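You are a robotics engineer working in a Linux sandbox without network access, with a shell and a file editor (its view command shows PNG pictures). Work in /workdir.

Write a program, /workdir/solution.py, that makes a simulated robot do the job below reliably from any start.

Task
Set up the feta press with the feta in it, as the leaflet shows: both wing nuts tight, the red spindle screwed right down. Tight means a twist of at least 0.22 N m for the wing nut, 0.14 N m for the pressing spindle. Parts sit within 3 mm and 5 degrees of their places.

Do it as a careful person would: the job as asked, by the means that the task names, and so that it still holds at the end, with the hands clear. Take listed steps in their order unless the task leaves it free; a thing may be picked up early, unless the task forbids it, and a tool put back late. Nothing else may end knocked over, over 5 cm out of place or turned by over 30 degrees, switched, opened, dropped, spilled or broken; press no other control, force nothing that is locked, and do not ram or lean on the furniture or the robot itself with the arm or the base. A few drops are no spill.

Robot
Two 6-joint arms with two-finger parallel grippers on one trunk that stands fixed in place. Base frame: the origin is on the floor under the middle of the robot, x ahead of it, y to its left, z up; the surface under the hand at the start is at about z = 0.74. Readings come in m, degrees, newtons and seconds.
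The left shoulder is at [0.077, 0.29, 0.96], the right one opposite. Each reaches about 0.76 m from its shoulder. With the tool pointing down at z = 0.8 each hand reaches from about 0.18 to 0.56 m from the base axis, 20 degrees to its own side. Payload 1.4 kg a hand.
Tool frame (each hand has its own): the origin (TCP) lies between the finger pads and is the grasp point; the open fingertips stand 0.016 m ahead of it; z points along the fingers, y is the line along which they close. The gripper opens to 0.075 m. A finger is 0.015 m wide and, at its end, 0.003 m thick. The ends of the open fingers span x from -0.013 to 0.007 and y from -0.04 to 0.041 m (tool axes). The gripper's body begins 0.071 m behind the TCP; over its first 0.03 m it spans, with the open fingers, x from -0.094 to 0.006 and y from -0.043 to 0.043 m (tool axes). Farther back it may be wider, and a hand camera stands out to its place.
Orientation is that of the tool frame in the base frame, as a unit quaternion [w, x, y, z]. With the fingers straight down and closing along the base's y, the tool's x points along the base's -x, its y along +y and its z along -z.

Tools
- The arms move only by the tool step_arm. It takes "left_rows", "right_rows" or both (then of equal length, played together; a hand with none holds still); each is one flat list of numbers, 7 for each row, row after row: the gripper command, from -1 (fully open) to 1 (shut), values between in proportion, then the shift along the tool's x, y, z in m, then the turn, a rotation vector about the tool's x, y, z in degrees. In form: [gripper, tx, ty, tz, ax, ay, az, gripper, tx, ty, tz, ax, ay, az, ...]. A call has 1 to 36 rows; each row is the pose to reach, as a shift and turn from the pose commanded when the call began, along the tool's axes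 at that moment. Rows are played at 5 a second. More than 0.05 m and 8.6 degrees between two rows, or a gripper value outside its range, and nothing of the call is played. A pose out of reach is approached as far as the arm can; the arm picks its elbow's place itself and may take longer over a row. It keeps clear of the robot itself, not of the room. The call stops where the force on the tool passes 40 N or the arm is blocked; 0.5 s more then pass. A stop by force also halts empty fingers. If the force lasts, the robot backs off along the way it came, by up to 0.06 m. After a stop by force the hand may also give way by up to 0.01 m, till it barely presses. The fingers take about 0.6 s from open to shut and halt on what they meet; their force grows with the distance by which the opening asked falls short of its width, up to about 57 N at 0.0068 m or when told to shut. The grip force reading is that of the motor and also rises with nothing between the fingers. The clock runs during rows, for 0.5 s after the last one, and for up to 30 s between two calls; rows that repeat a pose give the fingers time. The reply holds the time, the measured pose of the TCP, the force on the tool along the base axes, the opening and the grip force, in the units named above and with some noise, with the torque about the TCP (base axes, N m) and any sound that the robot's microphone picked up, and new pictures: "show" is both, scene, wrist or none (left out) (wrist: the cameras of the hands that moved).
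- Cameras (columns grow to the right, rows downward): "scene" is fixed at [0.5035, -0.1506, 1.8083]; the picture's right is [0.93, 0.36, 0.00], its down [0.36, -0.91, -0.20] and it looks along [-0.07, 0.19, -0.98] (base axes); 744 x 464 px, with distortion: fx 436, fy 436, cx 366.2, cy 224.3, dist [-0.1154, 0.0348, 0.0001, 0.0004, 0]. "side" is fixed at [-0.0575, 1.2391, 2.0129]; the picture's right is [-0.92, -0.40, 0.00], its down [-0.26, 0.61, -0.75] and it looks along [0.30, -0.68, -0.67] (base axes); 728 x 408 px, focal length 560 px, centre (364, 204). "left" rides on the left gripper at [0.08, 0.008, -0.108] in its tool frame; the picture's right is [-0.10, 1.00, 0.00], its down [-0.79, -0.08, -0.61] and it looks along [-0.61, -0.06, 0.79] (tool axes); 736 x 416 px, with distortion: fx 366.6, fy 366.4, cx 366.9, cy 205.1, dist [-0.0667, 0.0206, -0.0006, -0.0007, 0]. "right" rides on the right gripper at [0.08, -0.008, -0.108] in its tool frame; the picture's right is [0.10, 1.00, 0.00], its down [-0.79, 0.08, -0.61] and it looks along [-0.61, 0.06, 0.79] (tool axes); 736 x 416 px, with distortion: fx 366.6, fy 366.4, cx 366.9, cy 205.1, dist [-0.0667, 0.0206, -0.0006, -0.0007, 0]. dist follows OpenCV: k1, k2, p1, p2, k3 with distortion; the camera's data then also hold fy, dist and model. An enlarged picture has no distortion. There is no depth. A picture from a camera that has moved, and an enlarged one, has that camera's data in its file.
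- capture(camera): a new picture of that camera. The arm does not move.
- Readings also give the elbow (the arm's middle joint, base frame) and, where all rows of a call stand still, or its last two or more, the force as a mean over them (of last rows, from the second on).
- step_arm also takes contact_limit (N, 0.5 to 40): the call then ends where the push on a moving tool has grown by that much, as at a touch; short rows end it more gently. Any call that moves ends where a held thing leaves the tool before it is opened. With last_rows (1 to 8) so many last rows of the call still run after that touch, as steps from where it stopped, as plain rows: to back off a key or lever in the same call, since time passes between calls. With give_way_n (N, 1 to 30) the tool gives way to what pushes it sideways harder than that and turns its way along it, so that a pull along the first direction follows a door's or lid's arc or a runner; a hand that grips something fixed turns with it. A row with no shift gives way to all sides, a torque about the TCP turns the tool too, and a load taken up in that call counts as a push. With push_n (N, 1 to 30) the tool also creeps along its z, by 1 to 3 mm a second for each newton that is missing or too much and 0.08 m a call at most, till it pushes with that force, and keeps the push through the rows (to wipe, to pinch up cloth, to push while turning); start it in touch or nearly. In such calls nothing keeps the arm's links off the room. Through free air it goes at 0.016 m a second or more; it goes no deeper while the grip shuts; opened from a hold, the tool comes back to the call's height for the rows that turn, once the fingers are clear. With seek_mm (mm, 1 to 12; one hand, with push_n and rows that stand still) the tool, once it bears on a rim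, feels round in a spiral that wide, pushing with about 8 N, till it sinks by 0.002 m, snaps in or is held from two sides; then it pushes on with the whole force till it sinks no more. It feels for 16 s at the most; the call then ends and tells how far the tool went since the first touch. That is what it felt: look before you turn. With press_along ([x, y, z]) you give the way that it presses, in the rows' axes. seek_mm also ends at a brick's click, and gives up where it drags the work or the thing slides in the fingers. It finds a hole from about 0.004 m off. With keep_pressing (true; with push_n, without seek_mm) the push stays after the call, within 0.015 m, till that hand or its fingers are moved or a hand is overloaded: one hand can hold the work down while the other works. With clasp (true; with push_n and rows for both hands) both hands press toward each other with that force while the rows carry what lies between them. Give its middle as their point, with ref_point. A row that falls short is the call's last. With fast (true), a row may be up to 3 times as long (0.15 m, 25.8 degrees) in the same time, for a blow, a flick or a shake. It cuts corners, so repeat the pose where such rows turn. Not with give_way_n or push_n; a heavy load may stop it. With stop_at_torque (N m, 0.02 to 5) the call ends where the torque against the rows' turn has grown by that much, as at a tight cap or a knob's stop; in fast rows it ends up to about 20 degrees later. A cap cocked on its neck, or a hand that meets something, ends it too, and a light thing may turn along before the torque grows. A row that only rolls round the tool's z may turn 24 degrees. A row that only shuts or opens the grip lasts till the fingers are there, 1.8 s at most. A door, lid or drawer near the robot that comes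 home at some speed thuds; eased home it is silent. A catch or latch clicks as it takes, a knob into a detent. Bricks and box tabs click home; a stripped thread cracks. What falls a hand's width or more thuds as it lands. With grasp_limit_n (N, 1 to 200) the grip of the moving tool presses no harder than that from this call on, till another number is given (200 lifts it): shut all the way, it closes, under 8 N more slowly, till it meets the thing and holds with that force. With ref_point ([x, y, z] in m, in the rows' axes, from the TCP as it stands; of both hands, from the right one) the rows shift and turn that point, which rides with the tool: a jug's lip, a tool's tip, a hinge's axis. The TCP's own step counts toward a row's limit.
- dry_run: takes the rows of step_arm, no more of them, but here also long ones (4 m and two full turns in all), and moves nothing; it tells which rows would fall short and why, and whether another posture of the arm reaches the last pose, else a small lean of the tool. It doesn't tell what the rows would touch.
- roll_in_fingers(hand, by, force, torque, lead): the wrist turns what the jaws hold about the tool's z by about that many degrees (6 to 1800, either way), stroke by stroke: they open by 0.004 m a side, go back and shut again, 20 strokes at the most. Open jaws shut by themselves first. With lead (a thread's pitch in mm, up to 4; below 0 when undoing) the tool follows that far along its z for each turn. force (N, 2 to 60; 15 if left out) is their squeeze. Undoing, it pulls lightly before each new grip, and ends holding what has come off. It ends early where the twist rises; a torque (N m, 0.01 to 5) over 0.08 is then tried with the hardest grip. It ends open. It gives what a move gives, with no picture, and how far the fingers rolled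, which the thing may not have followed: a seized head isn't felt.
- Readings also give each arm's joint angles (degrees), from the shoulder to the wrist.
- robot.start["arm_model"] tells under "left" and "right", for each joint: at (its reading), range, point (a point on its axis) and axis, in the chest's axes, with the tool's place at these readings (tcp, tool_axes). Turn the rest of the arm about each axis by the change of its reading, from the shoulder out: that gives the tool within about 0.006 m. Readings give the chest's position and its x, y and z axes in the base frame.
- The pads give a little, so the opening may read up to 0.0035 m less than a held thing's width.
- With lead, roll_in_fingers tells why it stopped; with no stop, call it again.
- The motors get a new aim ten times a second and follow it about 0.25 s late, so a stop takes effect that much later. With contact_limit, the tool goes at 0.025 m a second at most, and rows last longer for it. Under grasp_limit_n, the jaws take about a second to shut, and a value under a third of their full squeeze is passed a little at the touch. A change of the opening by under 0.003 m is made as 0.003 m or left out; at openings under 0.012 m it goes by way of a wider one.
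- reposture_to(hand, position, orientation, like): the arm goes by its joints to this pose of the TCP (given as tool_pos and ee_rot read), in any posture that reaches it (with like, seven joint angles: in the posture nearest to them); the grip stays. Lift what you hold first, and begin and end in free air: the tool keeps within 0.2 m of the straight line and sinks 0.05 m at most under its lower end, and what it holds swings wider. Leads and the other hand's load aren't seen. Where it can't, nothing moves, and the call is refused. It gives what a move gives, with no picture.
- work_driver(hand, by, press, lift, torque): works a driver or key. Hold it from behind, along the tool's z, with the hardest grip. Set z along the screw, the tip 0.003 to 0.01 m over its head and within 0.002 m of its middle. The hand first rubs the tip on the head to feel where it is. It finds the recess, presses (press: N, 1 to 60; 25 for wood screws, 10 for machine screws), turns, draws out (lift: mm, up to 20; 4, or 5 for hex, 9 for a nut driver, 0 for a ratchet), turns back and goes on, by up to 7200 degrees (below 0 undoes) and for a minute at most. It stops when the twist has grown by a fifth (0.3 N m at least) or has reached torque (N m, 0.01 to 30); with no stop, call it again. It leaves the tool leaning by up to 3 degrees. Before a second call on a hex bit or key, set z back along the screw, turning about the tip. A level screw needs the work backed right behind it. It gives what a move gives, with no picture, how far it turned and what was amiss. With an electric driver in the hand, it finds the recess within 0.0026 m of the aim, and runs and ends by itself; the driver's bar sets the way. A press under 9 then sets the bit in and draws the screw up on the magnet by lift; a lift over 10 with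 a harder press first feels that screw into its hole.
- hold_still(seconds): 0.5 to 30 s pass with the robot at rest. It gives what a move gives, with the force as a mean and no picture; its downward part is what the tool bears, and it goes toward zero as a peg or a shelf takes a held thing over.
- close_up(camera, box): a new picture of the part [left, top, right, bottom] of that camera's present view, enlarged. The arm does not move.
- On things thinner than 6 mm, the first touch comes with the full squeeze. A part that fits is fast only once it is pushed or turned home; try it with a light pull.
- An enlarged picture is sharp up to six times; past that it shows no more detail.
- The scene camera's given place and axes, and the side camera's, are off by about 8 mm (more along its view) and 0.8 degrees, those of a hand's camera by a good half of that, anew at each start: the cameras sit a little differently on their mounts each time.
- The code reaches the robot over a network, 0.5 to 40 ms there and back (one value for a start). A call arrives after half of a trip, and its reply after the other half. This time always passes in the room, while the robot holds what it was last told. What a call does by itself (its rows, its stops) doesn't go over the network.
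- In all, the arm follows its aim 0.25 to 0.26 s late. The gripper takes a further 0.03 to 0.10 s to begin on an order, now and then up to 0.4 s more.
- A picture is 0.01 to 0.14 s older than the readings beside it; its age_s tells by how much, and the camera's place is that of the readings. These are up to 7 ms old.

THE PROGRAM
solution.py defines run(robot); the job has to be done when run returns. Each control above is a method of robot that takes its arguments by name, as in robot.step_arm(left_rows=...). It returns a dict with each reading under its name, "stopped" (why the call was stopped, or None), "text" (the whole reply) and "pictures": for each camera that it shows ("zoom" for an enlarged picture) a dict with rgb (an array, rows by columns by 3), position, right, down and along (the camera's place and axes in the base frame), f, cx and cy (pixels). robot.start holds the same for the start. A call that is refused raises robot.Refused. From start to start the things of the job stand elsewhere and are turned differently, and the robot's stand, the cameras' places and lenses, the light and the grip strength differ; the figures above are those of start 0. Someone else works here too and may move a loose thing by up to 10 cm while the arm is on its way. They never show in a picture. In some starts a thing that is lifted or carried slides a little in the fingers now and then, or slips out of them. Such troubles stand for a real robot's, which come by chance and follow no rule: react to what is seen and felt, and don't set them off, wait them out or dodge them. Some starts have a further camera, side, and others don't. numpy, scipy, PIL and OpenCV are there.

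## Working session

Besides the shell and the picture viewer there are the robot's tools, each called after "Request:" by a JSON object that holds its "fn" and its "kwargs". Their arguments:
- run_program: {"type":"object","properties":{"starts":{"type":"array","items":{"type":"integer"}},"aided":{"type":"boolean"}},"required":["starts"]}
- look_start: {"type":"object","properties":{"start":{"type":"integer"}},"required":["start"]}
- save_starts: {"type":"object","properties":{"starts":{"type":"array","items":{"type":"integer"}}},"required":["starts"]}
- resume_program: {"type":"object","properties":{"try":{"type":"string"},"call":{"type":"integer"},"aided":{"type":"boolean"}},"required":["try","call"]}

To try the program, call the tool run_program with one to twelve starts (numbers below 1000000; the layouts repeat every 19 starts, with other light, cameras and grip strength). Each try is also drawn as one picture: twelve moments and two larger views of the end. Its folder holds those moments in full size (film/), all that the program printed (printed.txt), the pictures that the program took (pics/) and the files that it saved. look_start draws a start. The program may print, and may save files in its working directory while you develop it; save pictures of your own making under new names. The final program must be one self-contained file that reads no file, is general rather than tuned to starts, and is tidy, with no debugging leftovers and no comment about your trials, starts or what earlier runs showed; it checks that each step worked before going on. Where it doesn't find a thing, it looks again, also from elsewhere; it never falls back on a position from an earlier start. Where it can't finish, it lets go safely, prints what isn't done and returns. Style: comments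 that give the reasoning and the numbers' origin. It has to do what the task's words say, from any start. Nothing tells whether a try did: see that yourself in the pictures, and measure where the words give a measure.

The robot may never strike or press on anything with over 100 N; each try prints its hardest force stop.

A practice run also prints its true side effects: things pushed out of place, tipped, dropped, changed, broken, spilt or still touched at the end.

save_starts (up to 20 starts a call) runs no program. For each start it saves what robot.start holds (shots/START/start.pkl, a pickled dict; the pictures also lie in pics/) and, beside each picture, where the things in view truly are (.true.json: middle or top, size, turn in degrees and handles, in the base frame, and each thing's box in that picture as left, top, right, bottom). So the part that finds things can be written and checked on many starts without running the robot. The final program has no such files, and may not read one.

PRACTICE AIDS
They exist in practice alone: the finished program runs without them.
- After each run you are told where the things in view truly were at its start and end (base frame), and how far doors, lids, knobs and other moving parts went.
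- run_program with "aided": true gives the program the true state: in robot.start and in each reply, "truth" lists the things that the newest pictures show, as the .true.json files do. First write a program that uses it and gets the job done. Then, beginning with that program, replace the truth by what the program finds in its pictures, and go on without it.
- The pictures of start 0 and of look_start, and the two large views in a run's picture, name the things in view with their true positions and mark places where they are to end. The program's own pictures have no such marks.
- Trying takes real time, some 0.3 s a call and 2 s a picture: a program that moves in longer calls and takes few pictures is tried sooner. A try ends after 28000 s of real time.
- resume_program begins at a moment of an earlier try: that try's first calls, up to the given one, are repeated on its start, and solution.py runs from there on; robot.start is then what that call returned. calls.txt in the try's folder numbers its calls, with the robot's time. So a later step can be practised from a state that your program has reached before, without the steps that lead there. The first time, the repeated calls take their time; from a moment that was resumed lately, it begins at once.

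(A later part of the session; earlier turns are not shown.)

```bash
cd /workdir; cat dev/src/p00_head.py dev/src/p10_shape.py dev/src/p20_parts.py
```

```text
"""Sets up the feta press as its leaflet shows."""
import itertools

import cv2
import numpy as np
from scipy.spatial import ConvexHull
from scipy.spatial.transform import Rotation

MM = 0.001
DEG = np.pi / 180
HANDS = ("left", "right")
X, Y, Z = np.eye(3)


# --------------------------------------------------------------------------------------
# Poses
# --------------------------------------------------------------------------------------
def rot(axis, degrees):
    return Rotation.from_rotvec(np.asarray(axis, float) * degrees * DEG).as_matrix()


def pose(p=(0, 0, 0), R=None):
    T = np.eye(4)
    T[:3, 3] = p
    if R is not None:
        T[:3, :3] = R
    return T


def inv(T):
    return pose(-T[:3, :3].T @ T[:3, 3], T[:3, :3].T)


def apply(T, points):
    return points @ T[:3, :3].T + T[:3, 3]


def unit(v):
    return v / np.maximum(np.linalg.norm(v, axis=-1, keepdims=True), 1e-12)


def rotvec(R):
    return Rotation.from_matrix(R).as_rotvec()


def nudge(T, d):
    """T shifted by d[:3] and turned about its own origin by d[3:], both along the outer axes."""
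    return pose(T[:3, 3] + d[:3], Rotation.from_rotvec(d[3:]).as_matrix() @ T[:3, :3])


def gap(A, B):
    """The d for which nudge(A, d) is B."""
    return np.r_[B[:3, 3] - A[:3, 3], rotvec(B[:3, :3] @ A[:3, :3].T)]


def shifted(T, by):
    return pose(T[:3, 3] + by, T[:3, :3])


def yaw_of(T):
    return np.arctan2(T[1, 0], T[0, 0]) / DEG


def angle_between(a, b):
    return np.arccos(np.clip(np.dot(unit(a), unit(b)), -1, 1)) / DEG


def wrap(degrees, period=360.0):
    return (degrees + period / 2) % period - period / 2


def skew(v):
    return np.array([[0, -v[2], v[1]], [v[2], 0, -v[0]], [-v[1], v[0], 0]])


DOWN = np.diag([-1.0, 1.0, -1.0])  # fingers down, closing along y, camera towards the robot


# --------------------------------------------------------------------------------------
# Shapes: unions of convex pieces, with the edges that a camera can see on them
# --------------------------------------------------------------------------------------
def ring(r, z, at=(0, 0), n=24):
    a = np.arange(n) * 2 * np.pi / n
    return np.c_[at[0] + r * np.cos(a), at[1] + r * np.sin(a), np.full(n, float(z))]


def rect(hx, hy, z, r=0.0, at=(0, 0)):
    """Outline of a rectangle with half sides hx, hy and corners of radius r."""
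    turns = np.linspace(0, 90, 5) if r else [45.0]
    return np.array([[at[0] + sx * (hx - r) + r * np.cos((90 * k + a) * DEG),
                      at[1] + sy * (hy - r) + r * np.sin((90 * k + a) * DEG), z]
                     for k, (sx, sy) in enumerate([(1, 1), (-1, 1), (-1, -1), (1, -1)]) for a in turns])


def block(x, y, z):
    return np.array(list(itertools.product(x, y, z)), float)


def cylinder(r, z0, z1, at=(0, 0), top=None, n=24):
    return np.vstack([ring(r, z0, at, n), ring(top or r, z1, at, n)])


def soft_block(hx, hy, z0, z1, r):
    """A block with all edges rounded to radius r."""
    return np.vstack([rect(hx - r + r * s, hy - r + r * s, z, max(r * s, 0.05))
                      for s, c in [(0.38, 0.92), (0.71, 0.71), (0.92, 0.38), (1.0, 0.0)]
                      for z in (z0 + r - r * c, z1 - r + r * c)] +
                     [rect(hx - r, hy - r, z, 0.05) for z in (z0, z1)])


def both_ways(points):
    return [points, points * [-1, -1, 1]]


class Shape:
    """pieces: (corner points in mm, colour) for each convex piece; marks: closed outlines in mm on
    upward faces (holes, slots, inlays); step: the spacing of the samples along edges, in mm."""

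    def __init__(self, pieces, marks=(), step=3.0):
        self.corners = [p * MM for p, _ in pieces]
        self.colours = [c for _, c in pieces]
        self.colour = next(c for c in self.colours if c)
        self.step = step * MM
        hulls = [ConvexHull(p) for p in self.corners]
        self.planes = [np.unique(np.round(h.equations, 7), axis=0) for h in hulls]
        self.middles = np.array([(p.max(0) + p.min(0)) / 2 for p in self.corners])
        self.radii = np.array([np.linalg.norm(p - m, axis=1).max() for p, m in zip(self.corners, self.middles)])
        self.points = np.vstack([h.points[h.vertices] for h in hulls])
        self.middle = (self.points.max(0) + self.points.min(0)) / 2
        self.radius = np.linalg.norm(self.points - self.middle, axis=1).max()
        self._sample_edges(hulls, marks, step * MM)
        self._sample_faces(hulls, 1.5 * step * MM)
        cloud = np.vstack([self.points, self.at, self.skin])  # thinned out, to check clearances with
        self.cloud = cloud[np.unique(np.round(cloud / max(1.2 * self.step, 3 * MM)), axis=0, return_index=True)[1]]

    def _sample_edges(self, hulls, marks, step):
        rows = []

        def add(a, b, n1, n2, piece, carry):
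            """Samples along a..b; carry hands the unused length on, so short facets aren't oversampled."""
            length = np.linalg.norm(b - a)
            n = int((length + carry) / step)
            for k in range(n):
                rows.append(np.r_[a + (b - a) * (k + 0.5) / n, (b - a) / length, n1, n2, piece])
            return length + carry - n * step

        for piece, h in enumerate(hulls):
            carry = step / 2
            for i, (corners, beside) in enumerate(zip(h.simplices, h.neighbors)):
                for k, j in enumerate(beside):
                    n1, n2 = h.equations[i, :3], h.equations[j, :3]
                    if j > i and n1 @ n2 < 0.9999:
                        a, b = h.points[np.delete(corners, k)]
                        carry = add(a, b, n1, n2, piece, carry)
        rows = np.array(rows)
        # A seam between two pieces is no edge: round a true one, less than half the space is solid.
        side = np.cross(rows[:, 3:6], rows[:, 6:9])
        solid = sum(self.depth(rows[:, :3] + 0.2 * MM * (np.cos(a) * rows[:, 6:9] + np.sin(a) * side)) > 0
                    for a in (np.arange(36) + 0.5) * 10 * DEG)
        rows = list(rows[solid < 18])
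        for outline in marks:
            carry = step / 2
            for a, b in zip(outline * MM, np.roll(outline, -1, 0) * MM):
                carry = add(a, b, Z, Z, -1, carry)
        rows = np.array(rows)
        self.at, self.along, self.n1, self.n2 = rows[:, :3], rows[:, 3:6], rows[:, 6:9], rows[:, 9:12]
        self.piece = rows[:, 12].astype(int)
        self.sharp = (np.sum(self.n1 * self.n2, 1) < np.cos(50 * DEG)) | (self.piece < 0)

    def _sample_faces(self, hulls, step):
        """Points spread over the outer surface, each with its normal and its piece."""
        rng = np.random.default_rng(0)
        rows = []
        for piece, h in enumerate(hulls):
            a, b, c = h.points[h.simplices].transpose(1, 0, 2)
            area = np.linalg.norm(np.cross(b - a, c - a), axis=1) / 2
            n = int(area.sum() / step ** 2) + 4
            k = np.searchsorted(np.cumsum(area), (np.arange(n) + 0.5) / n * area.sum())
            w = rng.dirichlet([1, 1, 1], n)
            rows.append(np.c_[w[:, :1] * a[k] + w[:, 1:2] * b[k] + w[:, 2:] * c[k], h.equations[k, :3], np.full(n, piece)])
        rows = np.vstack(rows)
        rows = rows[self.depth(rows[:, :3] + 0.2 * MM * rows[:, 3:6]) < 0]
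        self.skin, self.skin_normal = rows[:, :3], rows[:, 3:6]
        self.skin_tinted = np.array([c is not None for c in self.colours])[rows[:, 6].astype(int)]

    def depth(self, points):
        """How far each point lies inside the shape; below zero, about its distance outside."""
        return np.max([-(points @ e[:, :3].T + e[:, 3]).max(1) for e in self.planes], 0)

    def hides(self, eye, points, margin):
        """Which of the points the shape, grown by margin, hides from the eye (all in its own frame)."""
        hidden = np.zeros(len(points), bool)
        rays = points - eye
        length = np.linalg.norm(rays, axis=1)
        to = self.middles - eye
        ahead = rays @ to.T / length[:, None]
        reach = self.radii + 2 * max(margin, 0)
        near = (np.sum(to ** 2, 1) - ahead ** 2 < reach ** 2) & (ahead - reach < length[:, None])
        for k in np.flatnonzero(near.any(0)):
            i = np.flatnonzero(near[:, k] & ~hidden)
            e = self.planes[k]
            slope = rays[i] @ e[:, :3].T
            t = (margin - e[:, 3] - e[:, :3] @ eye) / np.where(np.abs(slope) < 1e-12, 1e-12, slope)
            enter = np.where(slope <= -1e-12, t, 0).max(1)
            leave = np.where(slope > -1e-12, t, 1).min(1)
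            hidden[i] = enter < np.minimum(leave, 1)
        return hidden




# --------------------------------------------------------------------------------------
# The parts, in mm as measured from pictures. Origin: middle of the underside; x: the long side.
# --------------------------------------------------------------------------------------
TABLE = 0.74
BOARD = 12 * MM
ROD_X, ROD_TOP = 88 * MM, 134 * MM


def base_shape():
    pins = [np.vstack([cylinder(3.8, 25, 27.2, (sx * x, sy * y), n=16), ring(1.4, 30.7, (sx * x, sy * y), 16)])
            for x, y in [(75, 30), (45, 52.5)] for sx in (1, -1) for sy in (1, -1)]
    return Shape([(soft_block(110, 62.5, 0, 25, 4), "wood")] +
                 [(p, None) for p in both_ways(cylinder(3.95, 25, 134, (88, 0))) + pins], step=2.5)


def tray_shape():
    outer, inner = rect(69.7, 47.2, 0, 4.5), rect(67.6, 45.1, 0, 2.4)
    runs = [list(range(k, k + 5)) for k in range(0, 20, 5)] + [[k - 1, k] for k in range(0, 20, 5)]  # corners, then sides
    walls = [np.vstack([outer[run], inner[run]]) for run in runs]
    pieces = [np.vstack([outer, outer + 3 * Z])] + [np.vstack([w, w + 17.6 * Z]) for w in walls]
    return Shape([(p, "steel") for p in pieces], [rect(67, 44.5, 5.8, 2)])  # the floor's fillet gleams


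def drain_shape():
    rail = [[x, y, z] for x in (-35, 35) for y, z in [(34, 6), (34, 8.3), (37, 12.7), (39.8, 12.7), (39.8, 6)]]
    tab = [[x, y, z] for y in (-14, 14) for x, z in [(56.6, 6), (56.6, 19.5), (59.6, 27.5), (64.5, 27.5), (64.5, 6)]]
    pieces = [block((-65, 65), (-42.7, 42.7), (0, 6))] + both_ways(np.array(rail)) + both_ways(np.array(tab))
    return Shape([(p, "blue") for p in pieces], [rect(1.4, 24, 6, at=(x, 0)) for x in range(-45, 50, 10)])


def mould_shape():
    walls = both_ways(block((-55.5, 55.5), (29.5, 33), (0, 55))) + both_ways(block((52, 55.5), (-33, 33), (0, 55)))
    return Shape([(p, "yellow") for p in walls])


def nut_shape():
    wing = [[x, y, z] for y in (-1.8, 1.8) for x, z in [(7, 3), (11.7, 3), (20.8, 12.2), (20.8, 20.8), (15, 22.6), (7, 12.8)]]
    return Shape([(p, "brass") for p in [cylinder(8.5, 0, 13, n=32)] + both_ways(np.array(wing))], [ring(5.1, 13)], step=1.2)


def spindle_shape():
    knob = [cylinder(10, 40.6, 49.4), cylinder(18.3, 49.4, 63)] + [cylinder(6, 49.4, 63, p[:2], n=16) for p in ring(17.5, 0, n=6)]
    return Shape([(cylinder(5.4, 0, 40.6), None)] + [(p, "red") for p in knob], step=1.5)


SHAPES = {
    "base": base_shape(), "tray": tray_shape(), "drain": drain_shape(), "mould": mould_shape(),
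    "feta": Shape([(soft_block(50.1, 27.5, 0, 40.3, 4.6), "cream")]),
    "plate": Shape([(block((-50.8, 50.8), (-28.3, 28.3), (0, 7.7)), "wood"), (cylinder(12.9, 7.7, 29.5), "wood")], [ring(9.1, 29.5)], 2),
    "tube": Shape([(cylinder(8.9, 0, 86, n=32), "black")], [ring(4.8, 86)], 2),
    "bar": Shape([(block((-105, 105), (-16, 16), (0, 13.8)), "brown")],
                 [ring(4.7, 13.8, (88, 0)), ring(4.7, 13.8, (-88, 0)), ring(12.1, 13.8), ring(6.5, 13.8)], 2),
    "nut": nut_shape(), "spindle": spindle_shape(),
    "holder": Shape([(cylinder(11, 0, 22, n=32), "white")], [ring(6, 22)], 2),
    "green board": Shape([(block((-124.8, 124.8), (-164.8, 164.8), (0, 12)), "green")], step=7),
    "white board": Shape([(block((-124.8, 124.8), (-164.8, 164.8), (0, 12)), "white")], step=7),
    "leaflet": Shape([(np.array([[x, y, z] for y in (-210, 210) for x, z in [(-96, 0), (38, 265), (96, 0)]]), "white")], step=9),
    "cradle": Shape([(p, "white") for p in both_ways(block((43, 55), (-23, 23), (-10, 9)))], step=5),
    "peg": Shape([(cylinder(4.5, 0, 14, n=8), "white")]),
}
FLAT = ("green board", "white board", "cradle", "peg")  # these hide nothing

# A finger in the tool's axes, from its tip back: z, x of its two edges, y of its outer and inner face.
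FINGER_SECTIONS = [(16, 5.3, -5.5, 2.6, 0), (10.7, 7.3, -10.4, 2.3, 0), (2, 7.2, -18.2, 3.7, 0), (-13.7, 7.5, -31.6, 6.35, 0.8),
                   (-26.6, 7.7, -43, 11.4, 1.5), (-45.1, 7.8, -61, 19.2, 2.9), (-56, 7.8, -100, 25, 2)]
OPEN = 0.075


def finger_pieces(side, width=0.0, bulk=0.0):
    """bulk: how much thicker than at its edge the finger is taken to be, as a share."""
    cuts = [np.array([[front, inner, z], [front, outer * (1 + bulk), z], [back, inner + 2 + bulk * outer, z], [back, inner, z]])
            for z, front, back, outer, inner in FINGER_SECTIONS]
    return [((np.vstack(pair) + width / 2 / MM * Y) * [1, side, 1], "black") for pair in zip(cuts, cuts[1:])]


def jaws_shape(width):
    """Both fingers as their own camera sees them: only their outlines stand out."""
    shape = Shape(finger_pieces(1, width)[:-1] + finger_pieces(-1, width)[:-1], step=1.5)
    shape.sharp[:] = False
    return shape


FINGERS = {side: Shape(finger_pieces(side, bulk=0.2), step=9) for side in (1, -1)}
PALM = Shape([(block((-103, 8), (-50, 50), (-86, -56)), "black"), (block((-30, 8), (-66, 66), (-75, -55)), "black"),
              (cylinder(31, -215, -86, (-45, 0), n=12), "black"), (block((-20, 75), (-14, 14), (-133, -115)), "black"),
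              (soft_block(19, 26, -143, -104, 12) + 88 * X, "black")], step=16)
RAIL = Shape([(block((-103, 8), (-66, 66), (-86, -55)), "black")], step=30)  # what of the palm its own camera sees


def gripper(T, width):
    """The gripper's shapes with their poses, for a tool pose and an opening."""
    return [(FINGERS[side], T @ pose(side * width / 2 * Y)) for side in (1, -1)] + [(PALM, T)]
```

```bash
cd /workdir; cat dev/src/p30_picture.py dev/src/p40_world.py
```

```text
# --------------------------------------------------------------------------------------
# Pictures, and fitting a shape's pose to the edges and colours in one
# --------------------------------------------------------------------------------------
# Ranges of hue (degrees), saturation and brightness, wide enough for any of the cameras' casts.
COLOURS = {
    "blue": (198, 230, 0.25, 1, 0.1, 1), "red": (-12, 19, 0.38, 1, 0.1, 1), "brown": (8, 28, 0.2, 0.68, 0.1, 0.75),
    "wood": (26, 39, 0.24, 0.6, 0.3, 1), "yellow": (37, 56, 0.35, 1, 0.2, 1), "brass": (35, 75, 0.36, 1, 0.1, 1),
    "green": (90, 170, 0.14, 1, 0.2, 1), "black": (-60, 300, 0, 0.35, 0, 0.33), "cream": (28, 110, 0, 0.3, 0.4, 1),
    "white": (-60, 300, 0, 0.17, 0.45, 1), "steel": (-60, 300, 0, 0.22, 0.25, 1),
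}
PALE = ("cream", "white", "steel")  # the table has these colours too, so they don't mark an outline
BINS = 8  # directions of edges


class Picture:
    def __init__(self, shot):
        self.rgb = shot["rgb"]
        self.told = pose(shot["position"], Rotation.from_matrix(np.c_[shot["right"], shot["down"], shot["along"]]).as_matrix())
        self.f = np.array([shot["f"], shot.get("fy", shot["f"])])
        self.centre = np.array([shot["cx"], shot["cy"]]) - 0.5  # counted from the first pixel's middle
        self.dist = shot.get("dist")
        self.size = np.array(self.rgb.shape[1::-1])
        self.fine = cv2.GaussianBlur(self.rgb.astype("f4"), (0, 0), 0.8)
        self._maps = {}

    def project(self, points):
        """Pixels of points given in the camera's axes."""
        x = points[..., :2] / np.maximum(points[..., 2:], 1e-3)
        if self.dist is not None:
            r2 = np.minimum(x[..., :1] ** 2 + x[..., 1:] ** 2, 2.5)
            x = x * (1 + r2 * (self.dist[0] + r2 * self.dist[1])).astype(x.dtype)
        return x * self.f.astype(x.dtype) + self.centre.astype(x.dtype)

    def shows(self, points, border=4):
        u = self.project(points)
        return (points[..., 2] > 0.03) & (u > border).all(-1) & (u < self.size - 1 - border).all(-1)

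    def tint(self, colour, stride=1):
        """How well each pixel fits the colour, 0 to 1, in a map with every stride-th pixel."""
        if (colour, stride) not in self._maps:
            if stride > 1:
                fit = cv2.GaussianBlur(self.tint(colour), (0, 0), stride / 1.5)[::stride, ::stride]
            else:
                if "hsv" not in self._maps:
                    hue, sat, val = cv2.split(cv2.cvtColor(self.fine / 255, cv2.COLOR_RGB2HSV))
                    self._maps["hsv"] = np.where(hue > 300, hue - 360, hue), sat, val
                limits = np.reshape(COLOURS[colour], (3, 2)).tolist()
                beyond = [np.maximum(low - v, v - high) / soft for v, (low, high), soft in zip(self._maps["hsv"], limits, (4, 0.08, 0.08))]
                fit = np.clip(1 - np.maximum.reduce(beyond), 0, 1)
            self._maps[colour, stride] = np.ascontiguousarray(fit)
        return self._maps[colour, stride]

    def edges(self, stride):
        """For each direction, how clear an edge lies within about a stride of each stride-th pixel."""
        if stride not in self._maps:
            if 0 not in self._maps:
                gx, gy = cv2.Sobel(self.fine, -1, 1, 0, scale=1 / 8), cv2.Sobel(self.fine, -1, 0, 1, scale=1 / 8)
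                xx, yy, xy = (cv2.blur(cv2.transform(a * b, np.ones((1, 3))), (3, 3)) for a, b in [(gx, gx), (gy, gy), (gx, gy)])
                power = np.hypot(xx - yy, 2 * xy) + 1e-6
                clear, cos, sin = power / (power + 12), (xx - yy) / power, 2 * xy / power
                self._maps[0] = [clear * np.clip((cos * float(np.cos(a)) + sin * float(np.sin(a)) - 0.55) / 0.35, 0, 1)
                                 for a in np.arange(BINS) * 2 * np.pi / BINS]
            reach = np.ones((stride // 2 * 2 + 1,) * 2, "u1")
            self._maps[stride] = np.array([cv2.GaussianBlur(cv2.dilate(m, reach)[::stride, ::stride], (0, 0), 0.8) for m in self._maps[0]])
        return self._maps[stride]


class Sight:
    """What a camera at C would see of a shape at T. blockers: (shape, pose, margin) of what may hide it."""

    def __init__(self, picture, C, shape, T, blockers=()):
        self.picture, self.C, self.shape = picture, C, shape
        eye = apply(inv(T), C[:3, 3])
        towards = unit(eye - shape.at)
        facing1, facing2 = np.sum(towards * shape.n1, 1), np.sum(towards * shape.n2, 1)
        outline = (facing1 > 0) != (facing2 > 0)
        edge = np.flatnonzero(outline | shape.sharp & (facing1 > 0.05) & (facing2 > 0.05))
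        skin = np.flatnonzero((np.sum(unit(eye - shape.skin) * shape.skin_normal, 1) > 0.3) & shape.skin_tinted)
        skin = skin[::len(skin) // 150 + 1]
        points = np.vstack([shape.at[edge], shape.skin[skin]])
        seen = ~shape.hides(eye, points, -0.15 * MM)
        whole = seen[:len(edge)].sum()
        seen &= picture.shows(apply(inv(C) @ T, points))
        # What a thing rests on must not hide its foot, so the rays end a little short.
        short = apply(T, points + 4 * MM * unit(eye - points))
        for other, at, margin in blockers:
            back = inv(at)
            seen[seen] = ~other.hides(apply(back, C[:3, 3]), apply(back, short[seen]), margin)
        self.edge, self.skin = edge[seen[:len(edge)]], skin[seen[len(edge):]]
        self.outline = outline[self.edge] & (np.array(shape.colours, object)[shape.piece[self.edge]] == shape.colour)
        self.share = len(self.edge) / max(whole, 1)
        if len(self.edge):
            self.place(T)

    def place(self, T):
        """Pixels and outward normals of the edge samples, and how a nudge of T moves them."""
        self.T, shape, C, i = T, self.shape, self.C, self.edge
        points = apply(inv(C) @ T, shape.at[i])
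        self.pixels = self.picture.project(points)
        slide = (self.picture.project(points[:, None] + 1e-5 * C[:3, :3]) - self.pixels[:, None]) / 1e-5
        arms = shape.at[i] @ T[:3, :3].T
        self.moves = np.concatenate([slide, np.cross(arms[:, :, None], slide, axis=1)], 1)
        along = unit(np.einsum("nk,nkj->nj", shape.along[i] @ T[:3, :3].T, slide))
        normals = np.c_[-along[:, 1], along[:, 0]]
        out = np.einsum("nk,nkj,nj->n", (shape.n1[i] + shape.n2[i]) @ T[:3, :3].T, slide, normals)
        self.normals = normals * np.where(out < 0, -1, 1)[:, None]

    def rate(self, nudges, stride, most=120):
        """A quick score, about 0 to 1, for each of many nudges of the pose."""
        picture, shape, T = self.picture, self.shape, self.T
        k = np.arange(0, len(self.edge), len(self.edge) // most + 1)
        skin = self.skin[::len(self.skin) // (most // 3) + 1]
        local = np.vstack([shape.at[self.edge[k]], shape.skin[skin]]).astype("f4")
        turns = self.C[:3, :3].T @ Rotation.from_rotvec(nudges[:, 3:]).as_matrix() @ T[:3, :3]
        shifts = (T[:3, 3] + nudges[:, :3] - self.C[:3, 3]) @ self.C[:3, :3]
        u = picture.project(local @ turns.transpose(0, 2, 1).astype("f4") + shifts[:, None].astype("f4")) / stride
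        edges = picture.edges(stride)
        height, width = edges.shape[1:]

        def index(v):
            v = (v + 0.5).astype("i4")
            return np.clip(v[..., 1], 0, height - 1) * width + np.clip(v[..., 0], 0, width - 1)

        normals = self.normals[k]
        bins = np.round(np.arctan2(normals[:, 1], normals[:, 0]) / np.pi * BINS).astype("i4") % BINS
        score = edges.take(index(u[:, :len(k)]) + bins * (height * width)).mean(1)
        tint = picture.tint(shape.colour, stride)
        if len(skin):
            score += 0.5 * tint.take(index(u[:, len(k):])).mean(1)
        rim = np.flatnonzero(self.outline[k])
        if len(rim) and shape.colour not in PALE:
            score -= 0.3 * tint.take(index(u[:, rim] + (1 + 2 / stride) * normals[rim].astype("f4"))).mean(1)
        return score / 1.5

    def peaks(self, reach):
        """The clearest edges within reach pixels across each sample: their offsets and their weights."""
        steps = np.arange(-reach - 2, reach + 3)
        along = self.normals[:, ::-1] * [1, -1]

        def read(image, offsets, aside=0.0):
            where = (self.pixels + aside * along)[:, None] + offsets[..., None] * self.normals[:, None]
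            return cv2.remap(image, where.astype("f4"), None, cv2.INTER_LINEAR, borderMode=cv2.BORDER_REPLICATE)

        profile = sum(read(self.picture.fine, steps, aside) for aside in (-1.5, 0, 1.5)) / 3
        slope = np.linalg.norm(profile[:, 2:] - profile[:, :-2], axis=2) / 2
        before, at, after = slope[:, :-2], slope[:, 1:-1], slope[:, 2:]
        offsets = steps[2:-2] + np.clip(0.5 * (before - after) / np.minimum(before - 2 * at + after, -1e-6), -1, 1)
        weights = np.where((at > before) & (at >= after), at ** 2 / (at ** 2 + 12), 0)
        if self.shape.colour not in PALE:  # an outline has the thing's colour on its inner side
            inside = read(self.picture.tint(self.shape.colour), offsets - 2)
            weights = weights * np.where(self.outline[:, None], 0.35 + 0.65 * inside, 1)
        return offsets, weights

    def tinted(self):
        """The share of the visible surface that has the thing's colour."""
        if not len(self.skin):
            return 1.0
        u = self.picture.project(apply(inv(self.C) @ self.T, self.shape.skin[self.skin]))
        u = np.clip(np.round(u).astype(int), 0, self.picture.size - 1)
        return float(self.picture.tint(self.shape.colour)[u[:, 1], u[:, 0]].mean())


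def match(offsets, weights, spread):
    """For each sample, the offset of the edge that probably is its own, and how probably it has one."""
    w = weights * np.exp(-0.5 * np.minimum((offsets / spread) ** 2, 50))
    w = w / (w.sum(1, keepdims=True) + 0.15)
    sure = w.sum(1)
    return (w * offsets).sum(1) / (sure + 1e-9), sure


def search(sight, cov, keep=3):
    """The few best-scoring nudges within the covariance: random trials that close in on their best."""
    rng = np.random.default_rng(0)
    root = np.linalg.cholesky(cov)
    moves = np.einsum("nkj,kl->njl", sight.moves, root).reshape(-1, 6)
    power, axes = np.linalg.eigh(moves.T @ moves / len(sight.edge))
    pixels, root = np.sqrt(np.maximum(power, 1e-6)), root @ axes  # pixels per sigma along each axis
    if pixels.max() < 1.5:
        return np.zeros((1, 6))
    stride = 2 ** int(np.clip(np.round(np.log2(pixels.max() / 4)), 1, 4))
    trials = rng.normal(size=(2500, 6)) * 1.4 * np.minimum(pixels / stride, 1)
    while True:
        score = sight.rate(trials @ root.T, stride) - 0.004 * np.sum(trials ** 2, 1)
        best = []
        for _ in range(keep if stride <= 2 else 8):
            best.append(trials[score.argmax()])
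            score[np.linalg.norm((trials - best[-1]) * pixels, axis=1) < 2 * stride] = -9
        best = np.array(best)
        if stride <= 2:
            break
        trials = np.repeat(best, 200, 0) + rng.normal(size=(1600, 6)) * np.minimum(0.5 * stride / pixels, 0.7)
        stride //= 2
    for spread in (1.5, 0.8):
        trials = best[:, None] + rng.normal(size=(keep, 200, 6)) * np.minimum(spread / pixels, 0.6)
        score = sight.rate(trials.reshape(-1, 6) @ root.T, 2).reshape(keep, -1) - 0.004 * np.sum(trials ** 2, 2)
        best = trials[np.arange(keep), score.argmax(1)]
    return best[score.max(1) > score.max() - 0.08] @ root.T


class Fit:
    """The pose near T, within the covariance of nudges, at which a shape best fits a picture."""

    def __init__(self, picture, C, shape, T, cov, blockers=()):
        self.T, self.score, self.support, self.tint, self.sight = T, -9.0, 0.0, 0.0, Sight(picture, C, shape, T, blockers)
        self.in_view = len(self.sight.edge) >= 20 and self.sight.share > 0.1
        if not self.in_view:
            return
        prior = np.linalg.inv(cov)
        for d in search(self.sight, cov):
            for spreads in [(3, 2), (1.5, 1), (1, 0.8)]:
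                sight = Sight(picture, C, shape, nudge(T, d), blockers)
                if len(sight.edge) < 15:
                    break
                offsets, weights = sight.peaks(int(2 * spreads[0]) + 1)
                J, step = np.einsum("nkj,nj->nk", sight.moves, sight.normals), np.zeros(6)
                # Samples less than 8 pixels apart share their errors.
                worth = min(1.0, np.median(np.linalg.norm(sight.moves[:, :3], axis=(1, 2))) * shape.step / 11)
                for spread in np.repeat(spreads, 3):
                    miss, sure = match(offsets - (J @ step)[:, None], weights, spread)
                    w = sure * worth / spread ** 2
                    info = J.T @ (J * w[:, None])
                    step = step + np.linalg.solve(info + prior, J.T @ (w * miss) - prior @ (d + step))
                d = gap(T, nudge(sight.T, step))
            else:
                sight.place(nudge(T, d))
                support, tint, surprise = float(sure.mean()), sight.tinted(), float(d @ prior @ d)
                score = support + 0.4 * tint - 0.003 * surprise
                if score > self.score:
                    self.T, self.d, self.info, self.sight = sight.T, d, info, sight
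                    self.score, self.support, self.tint, self.surprise = score, support, tint, surprise


# --------------------------------------------------------------------------------------
# The arms. Joints: swing, shoulder, elbow, wrist pitch, wrist yaw, roll; lengths from arm_model.
# --------------------------------------------------------------------------------------
HIP = {"left": np.array([0.06, 0.3, 0.96]), "right": np.array([0.06, -0.3, 0.96])}  # swing axis at shoulder height
SHOULDER, UPPER, FORE, CRANK, WRIST = 0.02, 0.264, 0.2522, 13.76, 0.0738
TCP = np.array([0.0443, 0, 0.1665])  # from the wrist yaw joint, in the tool's axes
# A little inside the joints' ranges; past these values of elbow and pitch the controller leans the tool.
LOWEST, HIGHEST = np.array([-140, -60, 36, -80, -80, -116]), np.array([140, 110, 168, 83, 80, 116])


def forward(hand, q):
    """The tool's pose at joint angles q, and each joint's point and axis."""
    swing, shoulder, elbow, pitch, yaw, roll = q * DEG
    out, aside = np.array([np.cos(swing), np.sin(swing), 0]), np.array([-np.sin(swing), np.cos(swing), 0])
    leans = [shoulder, shoulder + elbow - CRANK * DEG, shoulder + elbow + pitch, shoulder + elbow + pitch + np.pi / 2]
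    upper, fore, wrist, across = np.sin(leans)[:, None] * out + np.cos(leans)[:, None] * Z
    points = np.cumsum([HIP[hand], SHOULDER * out, UPPER * upper, FORE * fore, WRIST * wrist, 0 * Z], 0)
    z, y = np.cos(yaw) * wrist + np.sin(yaw) * aside, np.cos(yaw) * aside - np.sin(yaw) * wrist
    R = np.array([np.cos(roll) * across + np.sin(roll) * y, np.cos(roll) * y - np.sin(roll) * across, z]).T
    return pose(points[5] + R @ TCP, R), points, np.array([Z, aside, aside, aside, -across, z])


def joints(hand, T):
    """Joint angles for one tool pose or an array of them; out of reach, the elbow's is below its range."""
    x, z = T[..., :3, 0], T[..., :3, 2]
    w = T[..., :3, 3] - T[..., :3, :3] @ TCP - HIP[hand]
    swing = np.arctan2(w[..., 1], w[..., 0])
    cos, sin = np.cos(swing), np.sin(swing)
    yaw = np.arcsin(np.clip(z[..., 1] * cos - z[..., 0] * sin, -1, 1))
    lean = np.arctan2(z[..., 0] * cos + z[..., 1] * sin, z[..., 2]) % (2 * np.pi)
    across = np.stack([np.cos(lean) * cos, np.cos(lean) * sin, -np.sin(lean)], -1)
    roll = np.arctan2(-np.sum(across * T[..., :3, 1], -1), np.sum(across * x, -1))
    u = np.hypot(w[..., 0], w[..., 1]) - SHOULDER - WRIST * np.sin(lean)
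    v = w[..., 2] - WRIST * np.cos(lean)
    far = np.hypot(u, v)
    shoulder = np.arctan2(u, v) - np.arccos(np.clip((UPPER ** 2 + far ** 2 - FORE ** 2) / (2 * UPPER * far), -1, 1))
    elbow = np.arccos(np.clip((far ** 2 - UPPER ** 2 - FORE ** 2) / (2 * UPPER * FORE), -1, 1)) + CRANK * DEG
    return np.stack([swing, shoulder, elbow, lean - shoulder - elbow, yaw, roll], -1) / DEG


def leeway(q):
    """Degrees to the nearest joint limit."""
    return np.minimum(q - LOWEST, HIGHEST - q).min(-1)


def weight_torques(T, points, axes):
    """Rough torques (N m) of the arm's own weight on its joints, which its sag goes with."""
    middles = np.vstack([(points[1:4] + points[2:5]) / 2, points[4], apply(T, np.array([-0.04, 0, -0.09]))])
    weights = 9.8 * np.array([1.2, 1.0, 0.45, 0.4, 0.7])
    return np.array([axes[j] @ np.cross(weights[k:] @ (middles[k:] - points[j]), -Z) for j, k in enumerate([0, 0, 1, 2, 3, 4])])


def about(p):
    """Takes a small motion (shift, turn about the origin) to the same motion as (shift, turn about p)."""
    A = np.eye(6)
    A[:3, 3:] = -skew(p)
    return A


def turned(R):
    return np.kron(np.eye(2), R)


def spread(mm, degrees):
    """A covariance of nudges; one figure or three for each half."""
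    return np.diag(np.r_[np.ones(3) * mm * MM, np.ones(3) * degrees * DEG] ** 2)


# --------------------------------------------------------------------------------------
# One Kalman filter over the poses of all things and cameras and over the arms' errors
# --------------------------------------------------------------------------------------
class Thing:
    """Something with a pose on a parent: None (the room), another Thing or an Arm."""

    def __init__(self, world, kind, local, cov, parent=None):
        self.kind, self.shape, self.local, self.parent = kind, SHAPES.get(kind), local, parent
        self.index = world.grow(cov, self)

    @property
    def T(self):
        return self.local if self.parent is None else self.parent.T @ self.local

    def slopes(self, n):
        """How the filter's n unknowns move this thing."""
        J = np.zeros((6, n)) if self.parent is None else self.parent.slopes(n)
        J[:, self.index] = about(-self.T[:3, 3]) @ turned(np.eye(3) if self.parent is None else self.parent.T[:3, :3])
        return J

    def correct(self, d):
        self.local = nudge(self.local, d)


class Arm:
    """The true tool pose is the read one with: an offset in each joint, a sag of each joint by its
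    torque, a shift of the whole arm, and a small rest that is new in each posture."""
    REST = spread(0.7, 0.25)

    def __init__(self, world, hand, reply):
        self.hand, self.world, self.held, self.grip, self.parent = hand, world, None, -1.0, None
        self.errors = np.r_[np.zeros(6), np.array([0, 0, 0, 0.4, 0, 0]) * DEG, np.zeros(9)]
        cov = np.diag(np.r_[np.array([1, 1, 1, 3, 2, 3, 0, 0.2, 0.2, 0.4, 0.4, 0.2]) * DEG, [0.008] * 3, np.zeros(6)] ** 2)
        cov[15:, 15:] = self.REST
        self.index = world.grow(cov, self)
        self.read = None
        self.note(reply)
        mount = inv(self.read) @ Picture(reply["pictures"][hand]).told
        self.camera = Thing(world, hand, mount, spread(4.5, 0.35), self)

    def note(self, reply):
        w, x, y, z = reply[self.hand + "_ee_rot"]
        read = pose(reply[self.hand + "_tool_pos"], Rotation.from_quat([x, y, z, w]).as_matrix())
        if self.read is not None:
            moved = gap(self.read, read)
            keep = np.exp(-np.linalg.norm(moved[:3]) / 0.2 - np.linalg.norm(moved[3:]) / (60 * DEG))
            rest, P = self.index[15:], self.world.P
            self.errors[15:] *= keep
            P[rest] *= keep
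            P[:, rest] *= keep
            P[np.ix_(rest, rest)] += (1 - keep ** 2) * self.REST
        self.read, self.q = read, joints(self.hand, read)
        self.width, self.squeeze = reply[self.hand + "_gripper_width"], reply[self.hand + "_gripper_force"]
        self.correct(0)

    def bent(self, q):
        return (self.errors[:6] + self.errors[6:12] * weight_torques(*forward(self.hand, q))) / DEG

    def true(self, q):
        return nudge(shifted(forward(self.hand, q + self.bent(q))[0], self.errors[12:15]), self.errors[15:])

    def aim(self, T):
        """The joint readings at which the tool truly is at T."""
        q = joints(self.hand, shifted(nudge(T, -self.errors[15:]), -self.errors[12:15]))
        return q - self.bent(q - self.bent(q))

    def aims(self, tools):
        """The same to a degree, for many poses at once."""
        return joints(self.hand, tools - np.pad(self.errors[12:15, None], ((0, 1), (3, 0)))) - self.bent(np.array([0, 30, 70, 65, 0, 0]))

    def correct(self, d):
        self.errors = self.errors + d
        self.T = self.true(self.q)

    def slopes(self, n):
        T, points, axes = forward(self.hand, self.q + self.bent(self.q))
        turns = np.c_[np.cross(points + self.errors[12:15], axes), axes].T
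        J = np.zeros((6, n))
        J[:, self.index] = np.c_[turns, turns * weight_torques(T, points, axes), np.eye(6)[:, :3], about(-self.T[:3, 3])]
        return J


class World:
    FLOOR = spread(0.15, 0.12)  # what one fit is good for at best, given the shapes' own errors

    def __init__(self, start):
        self.P, self.members = np.zeros((0, 0)), []
        self.arms = {hand: Arm(self, hand, start) for hand in HANDS}
        self.scene = Thing(self, "scene", Picture(start["pictures"]["scene"]).told, spread((7, 7, 12), 0.6))
        self.things = []
        self.edge = None  # x of the table's front edge

    def grow(self, cov, member):
        n = len(self.P)
        self.P = np.pad(self.P, (0, len(cov)))
        self.P[n:, n:] = cov
        self.members.append(member)
        return np.arange(n, len(self.P))

    def add(self, kind, T, cov):
        self.things.append(Thing(self, kind, T, cov))
        return self.things[-1]

    def all(self, *kinds):
        return [t for t in self.things if t.kind in kinds]

    def loosen(self, thing, cov):
        """The thing may have moved on its parent by this much (in the room's axes)."""
        R = turned(np.eye(3) if thing.parent is None else thing.parent.T[:3, :3])
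        self.P[np.ix_(thing.index, thing.index)] += R.T @ cov @ R

    def reset(self, thing, T, cov, parent=None):
        """Forgets where the thing was."""
        self.P[thing.index] = self.P[:, thing.index] = 0
        thing.parent, thing.local = parent, T if parent is None else inv(parent.T) @ T
        self.loosen(thing, cov)

    def attach(self, thing, parent, cov):
        """From now on the thing moves with this parent."""
        n, T, before = len(self.P), thing.T, thing.slopes(len(self.P))
        thing.parent, thing.local = parent, T if parent is None else inv(parent.T) @ T
        after = thing.slopes(n)
        own = after[:, thing.index].copy()
        after[:, thing.index] = 0
        F = np.eye(n)
        F[thing.index] = np.linalg.solve(own, before - after)
        self.P = F @ self.P @ F.T
        self.loosen(thing, cov)

    def relative(self, thing, other):
        """How the unknowns nudge the thing as seen from the other (or from the room)."""
        n = len(self.P)
        return about(thing.T[:3, 3]) @ (thing.slopes(n) - (0 if other is None else other.slopes(n)))

    def doubt(self, thing, other=None):
        J = self.relative(thing, other)
        return J @ self.P @ J.T + spread(0.05, 0.05)

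    def learn(self, J, info, pull):
        """Takes in a measurement of J @ unknowns, given as its information and information vector."""
        gain = self.P @ J.T @ np.linalg.inv(np.eye(len(J)) + info @ J @ self.P @ J.T)
        d = gain @ pull
        self.P = self.P - gain @ info @ J @ self.P
        self.P = (self.P + self.P.T) / 2
        for member in self.members:
            member.correct(d[member.index])

    def accept(self, thing, camera, fit, cov):
        """Takes in a fit that was made with the prior covariance cov."""
        damp = np.linalg.inv(np.eye(6) + fit.info @ self.FLOOR)
        self.learn(self.relative(thing, camera), damp @ fit.info, damp @ (fit.info + np.linalg.inv(cov)) @ fit.d)

    def blockers(self, thing, camera):
        found = [(t.shape, t.T, 0.7 * MM) for t in self.things if t is not thing and t.kind not in FLAT]
        for arm in self.arms.values():
            own = arm is camera.parent
            found += [(RAIL if own and s is PALM else s, T, (0.7 if own else 4) * MM) for s, T in gripper(arm.T, arm.width)]
        return found

    def ground(self, points):
        """The height of the table or board under each point."""
        height = np.full(points.shape[:-1], TABLE)
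        for board in self.all("green board", "white board"):
            height[(np.abs(apply(inv(board.T), points)[..., :2]) < board.shape.points.max(0)[:2]).all(-1)] = TABLE + BOARD
        return height

    def settle(self, shape, T):
        """The pose, let down and tipped as it would come to rest, which matters over a board's edge."""
        middle, arms = apply(T, shape.middle), (shape.cloud - shape.middle) @ T[:3, :3].T
        arms = arms[arms[:, 2] < arms[:, 2].min() + 4 * MM]
        ground = self.ground(middle + arms)
        tips = np.array(list(itertools.product(np.arange(-20, 21, 2), repeat=2)) if np.ptp(ground) else [(0, 0)]) * DEG
        heights = (ground - arms[:, 2] * np.cos(np.linalg.norm(tips, axis=1))[:, None] - np.sin(tips) @ (arms[:, [1, 0]] * [1, -1]).T).max(1)
        best = np.argmin(heights + 1e-3 * np.linalg.norm(tips, axis=1))
        R = Rotation.from_rotvec(np.r_[tips[best], 0]).as_matrix() @ T[:3, :3]
        return pose(np.r_[middle[:2], heights[best]] - R @ shape.middle, R), bool(np.ptp(ground))
```

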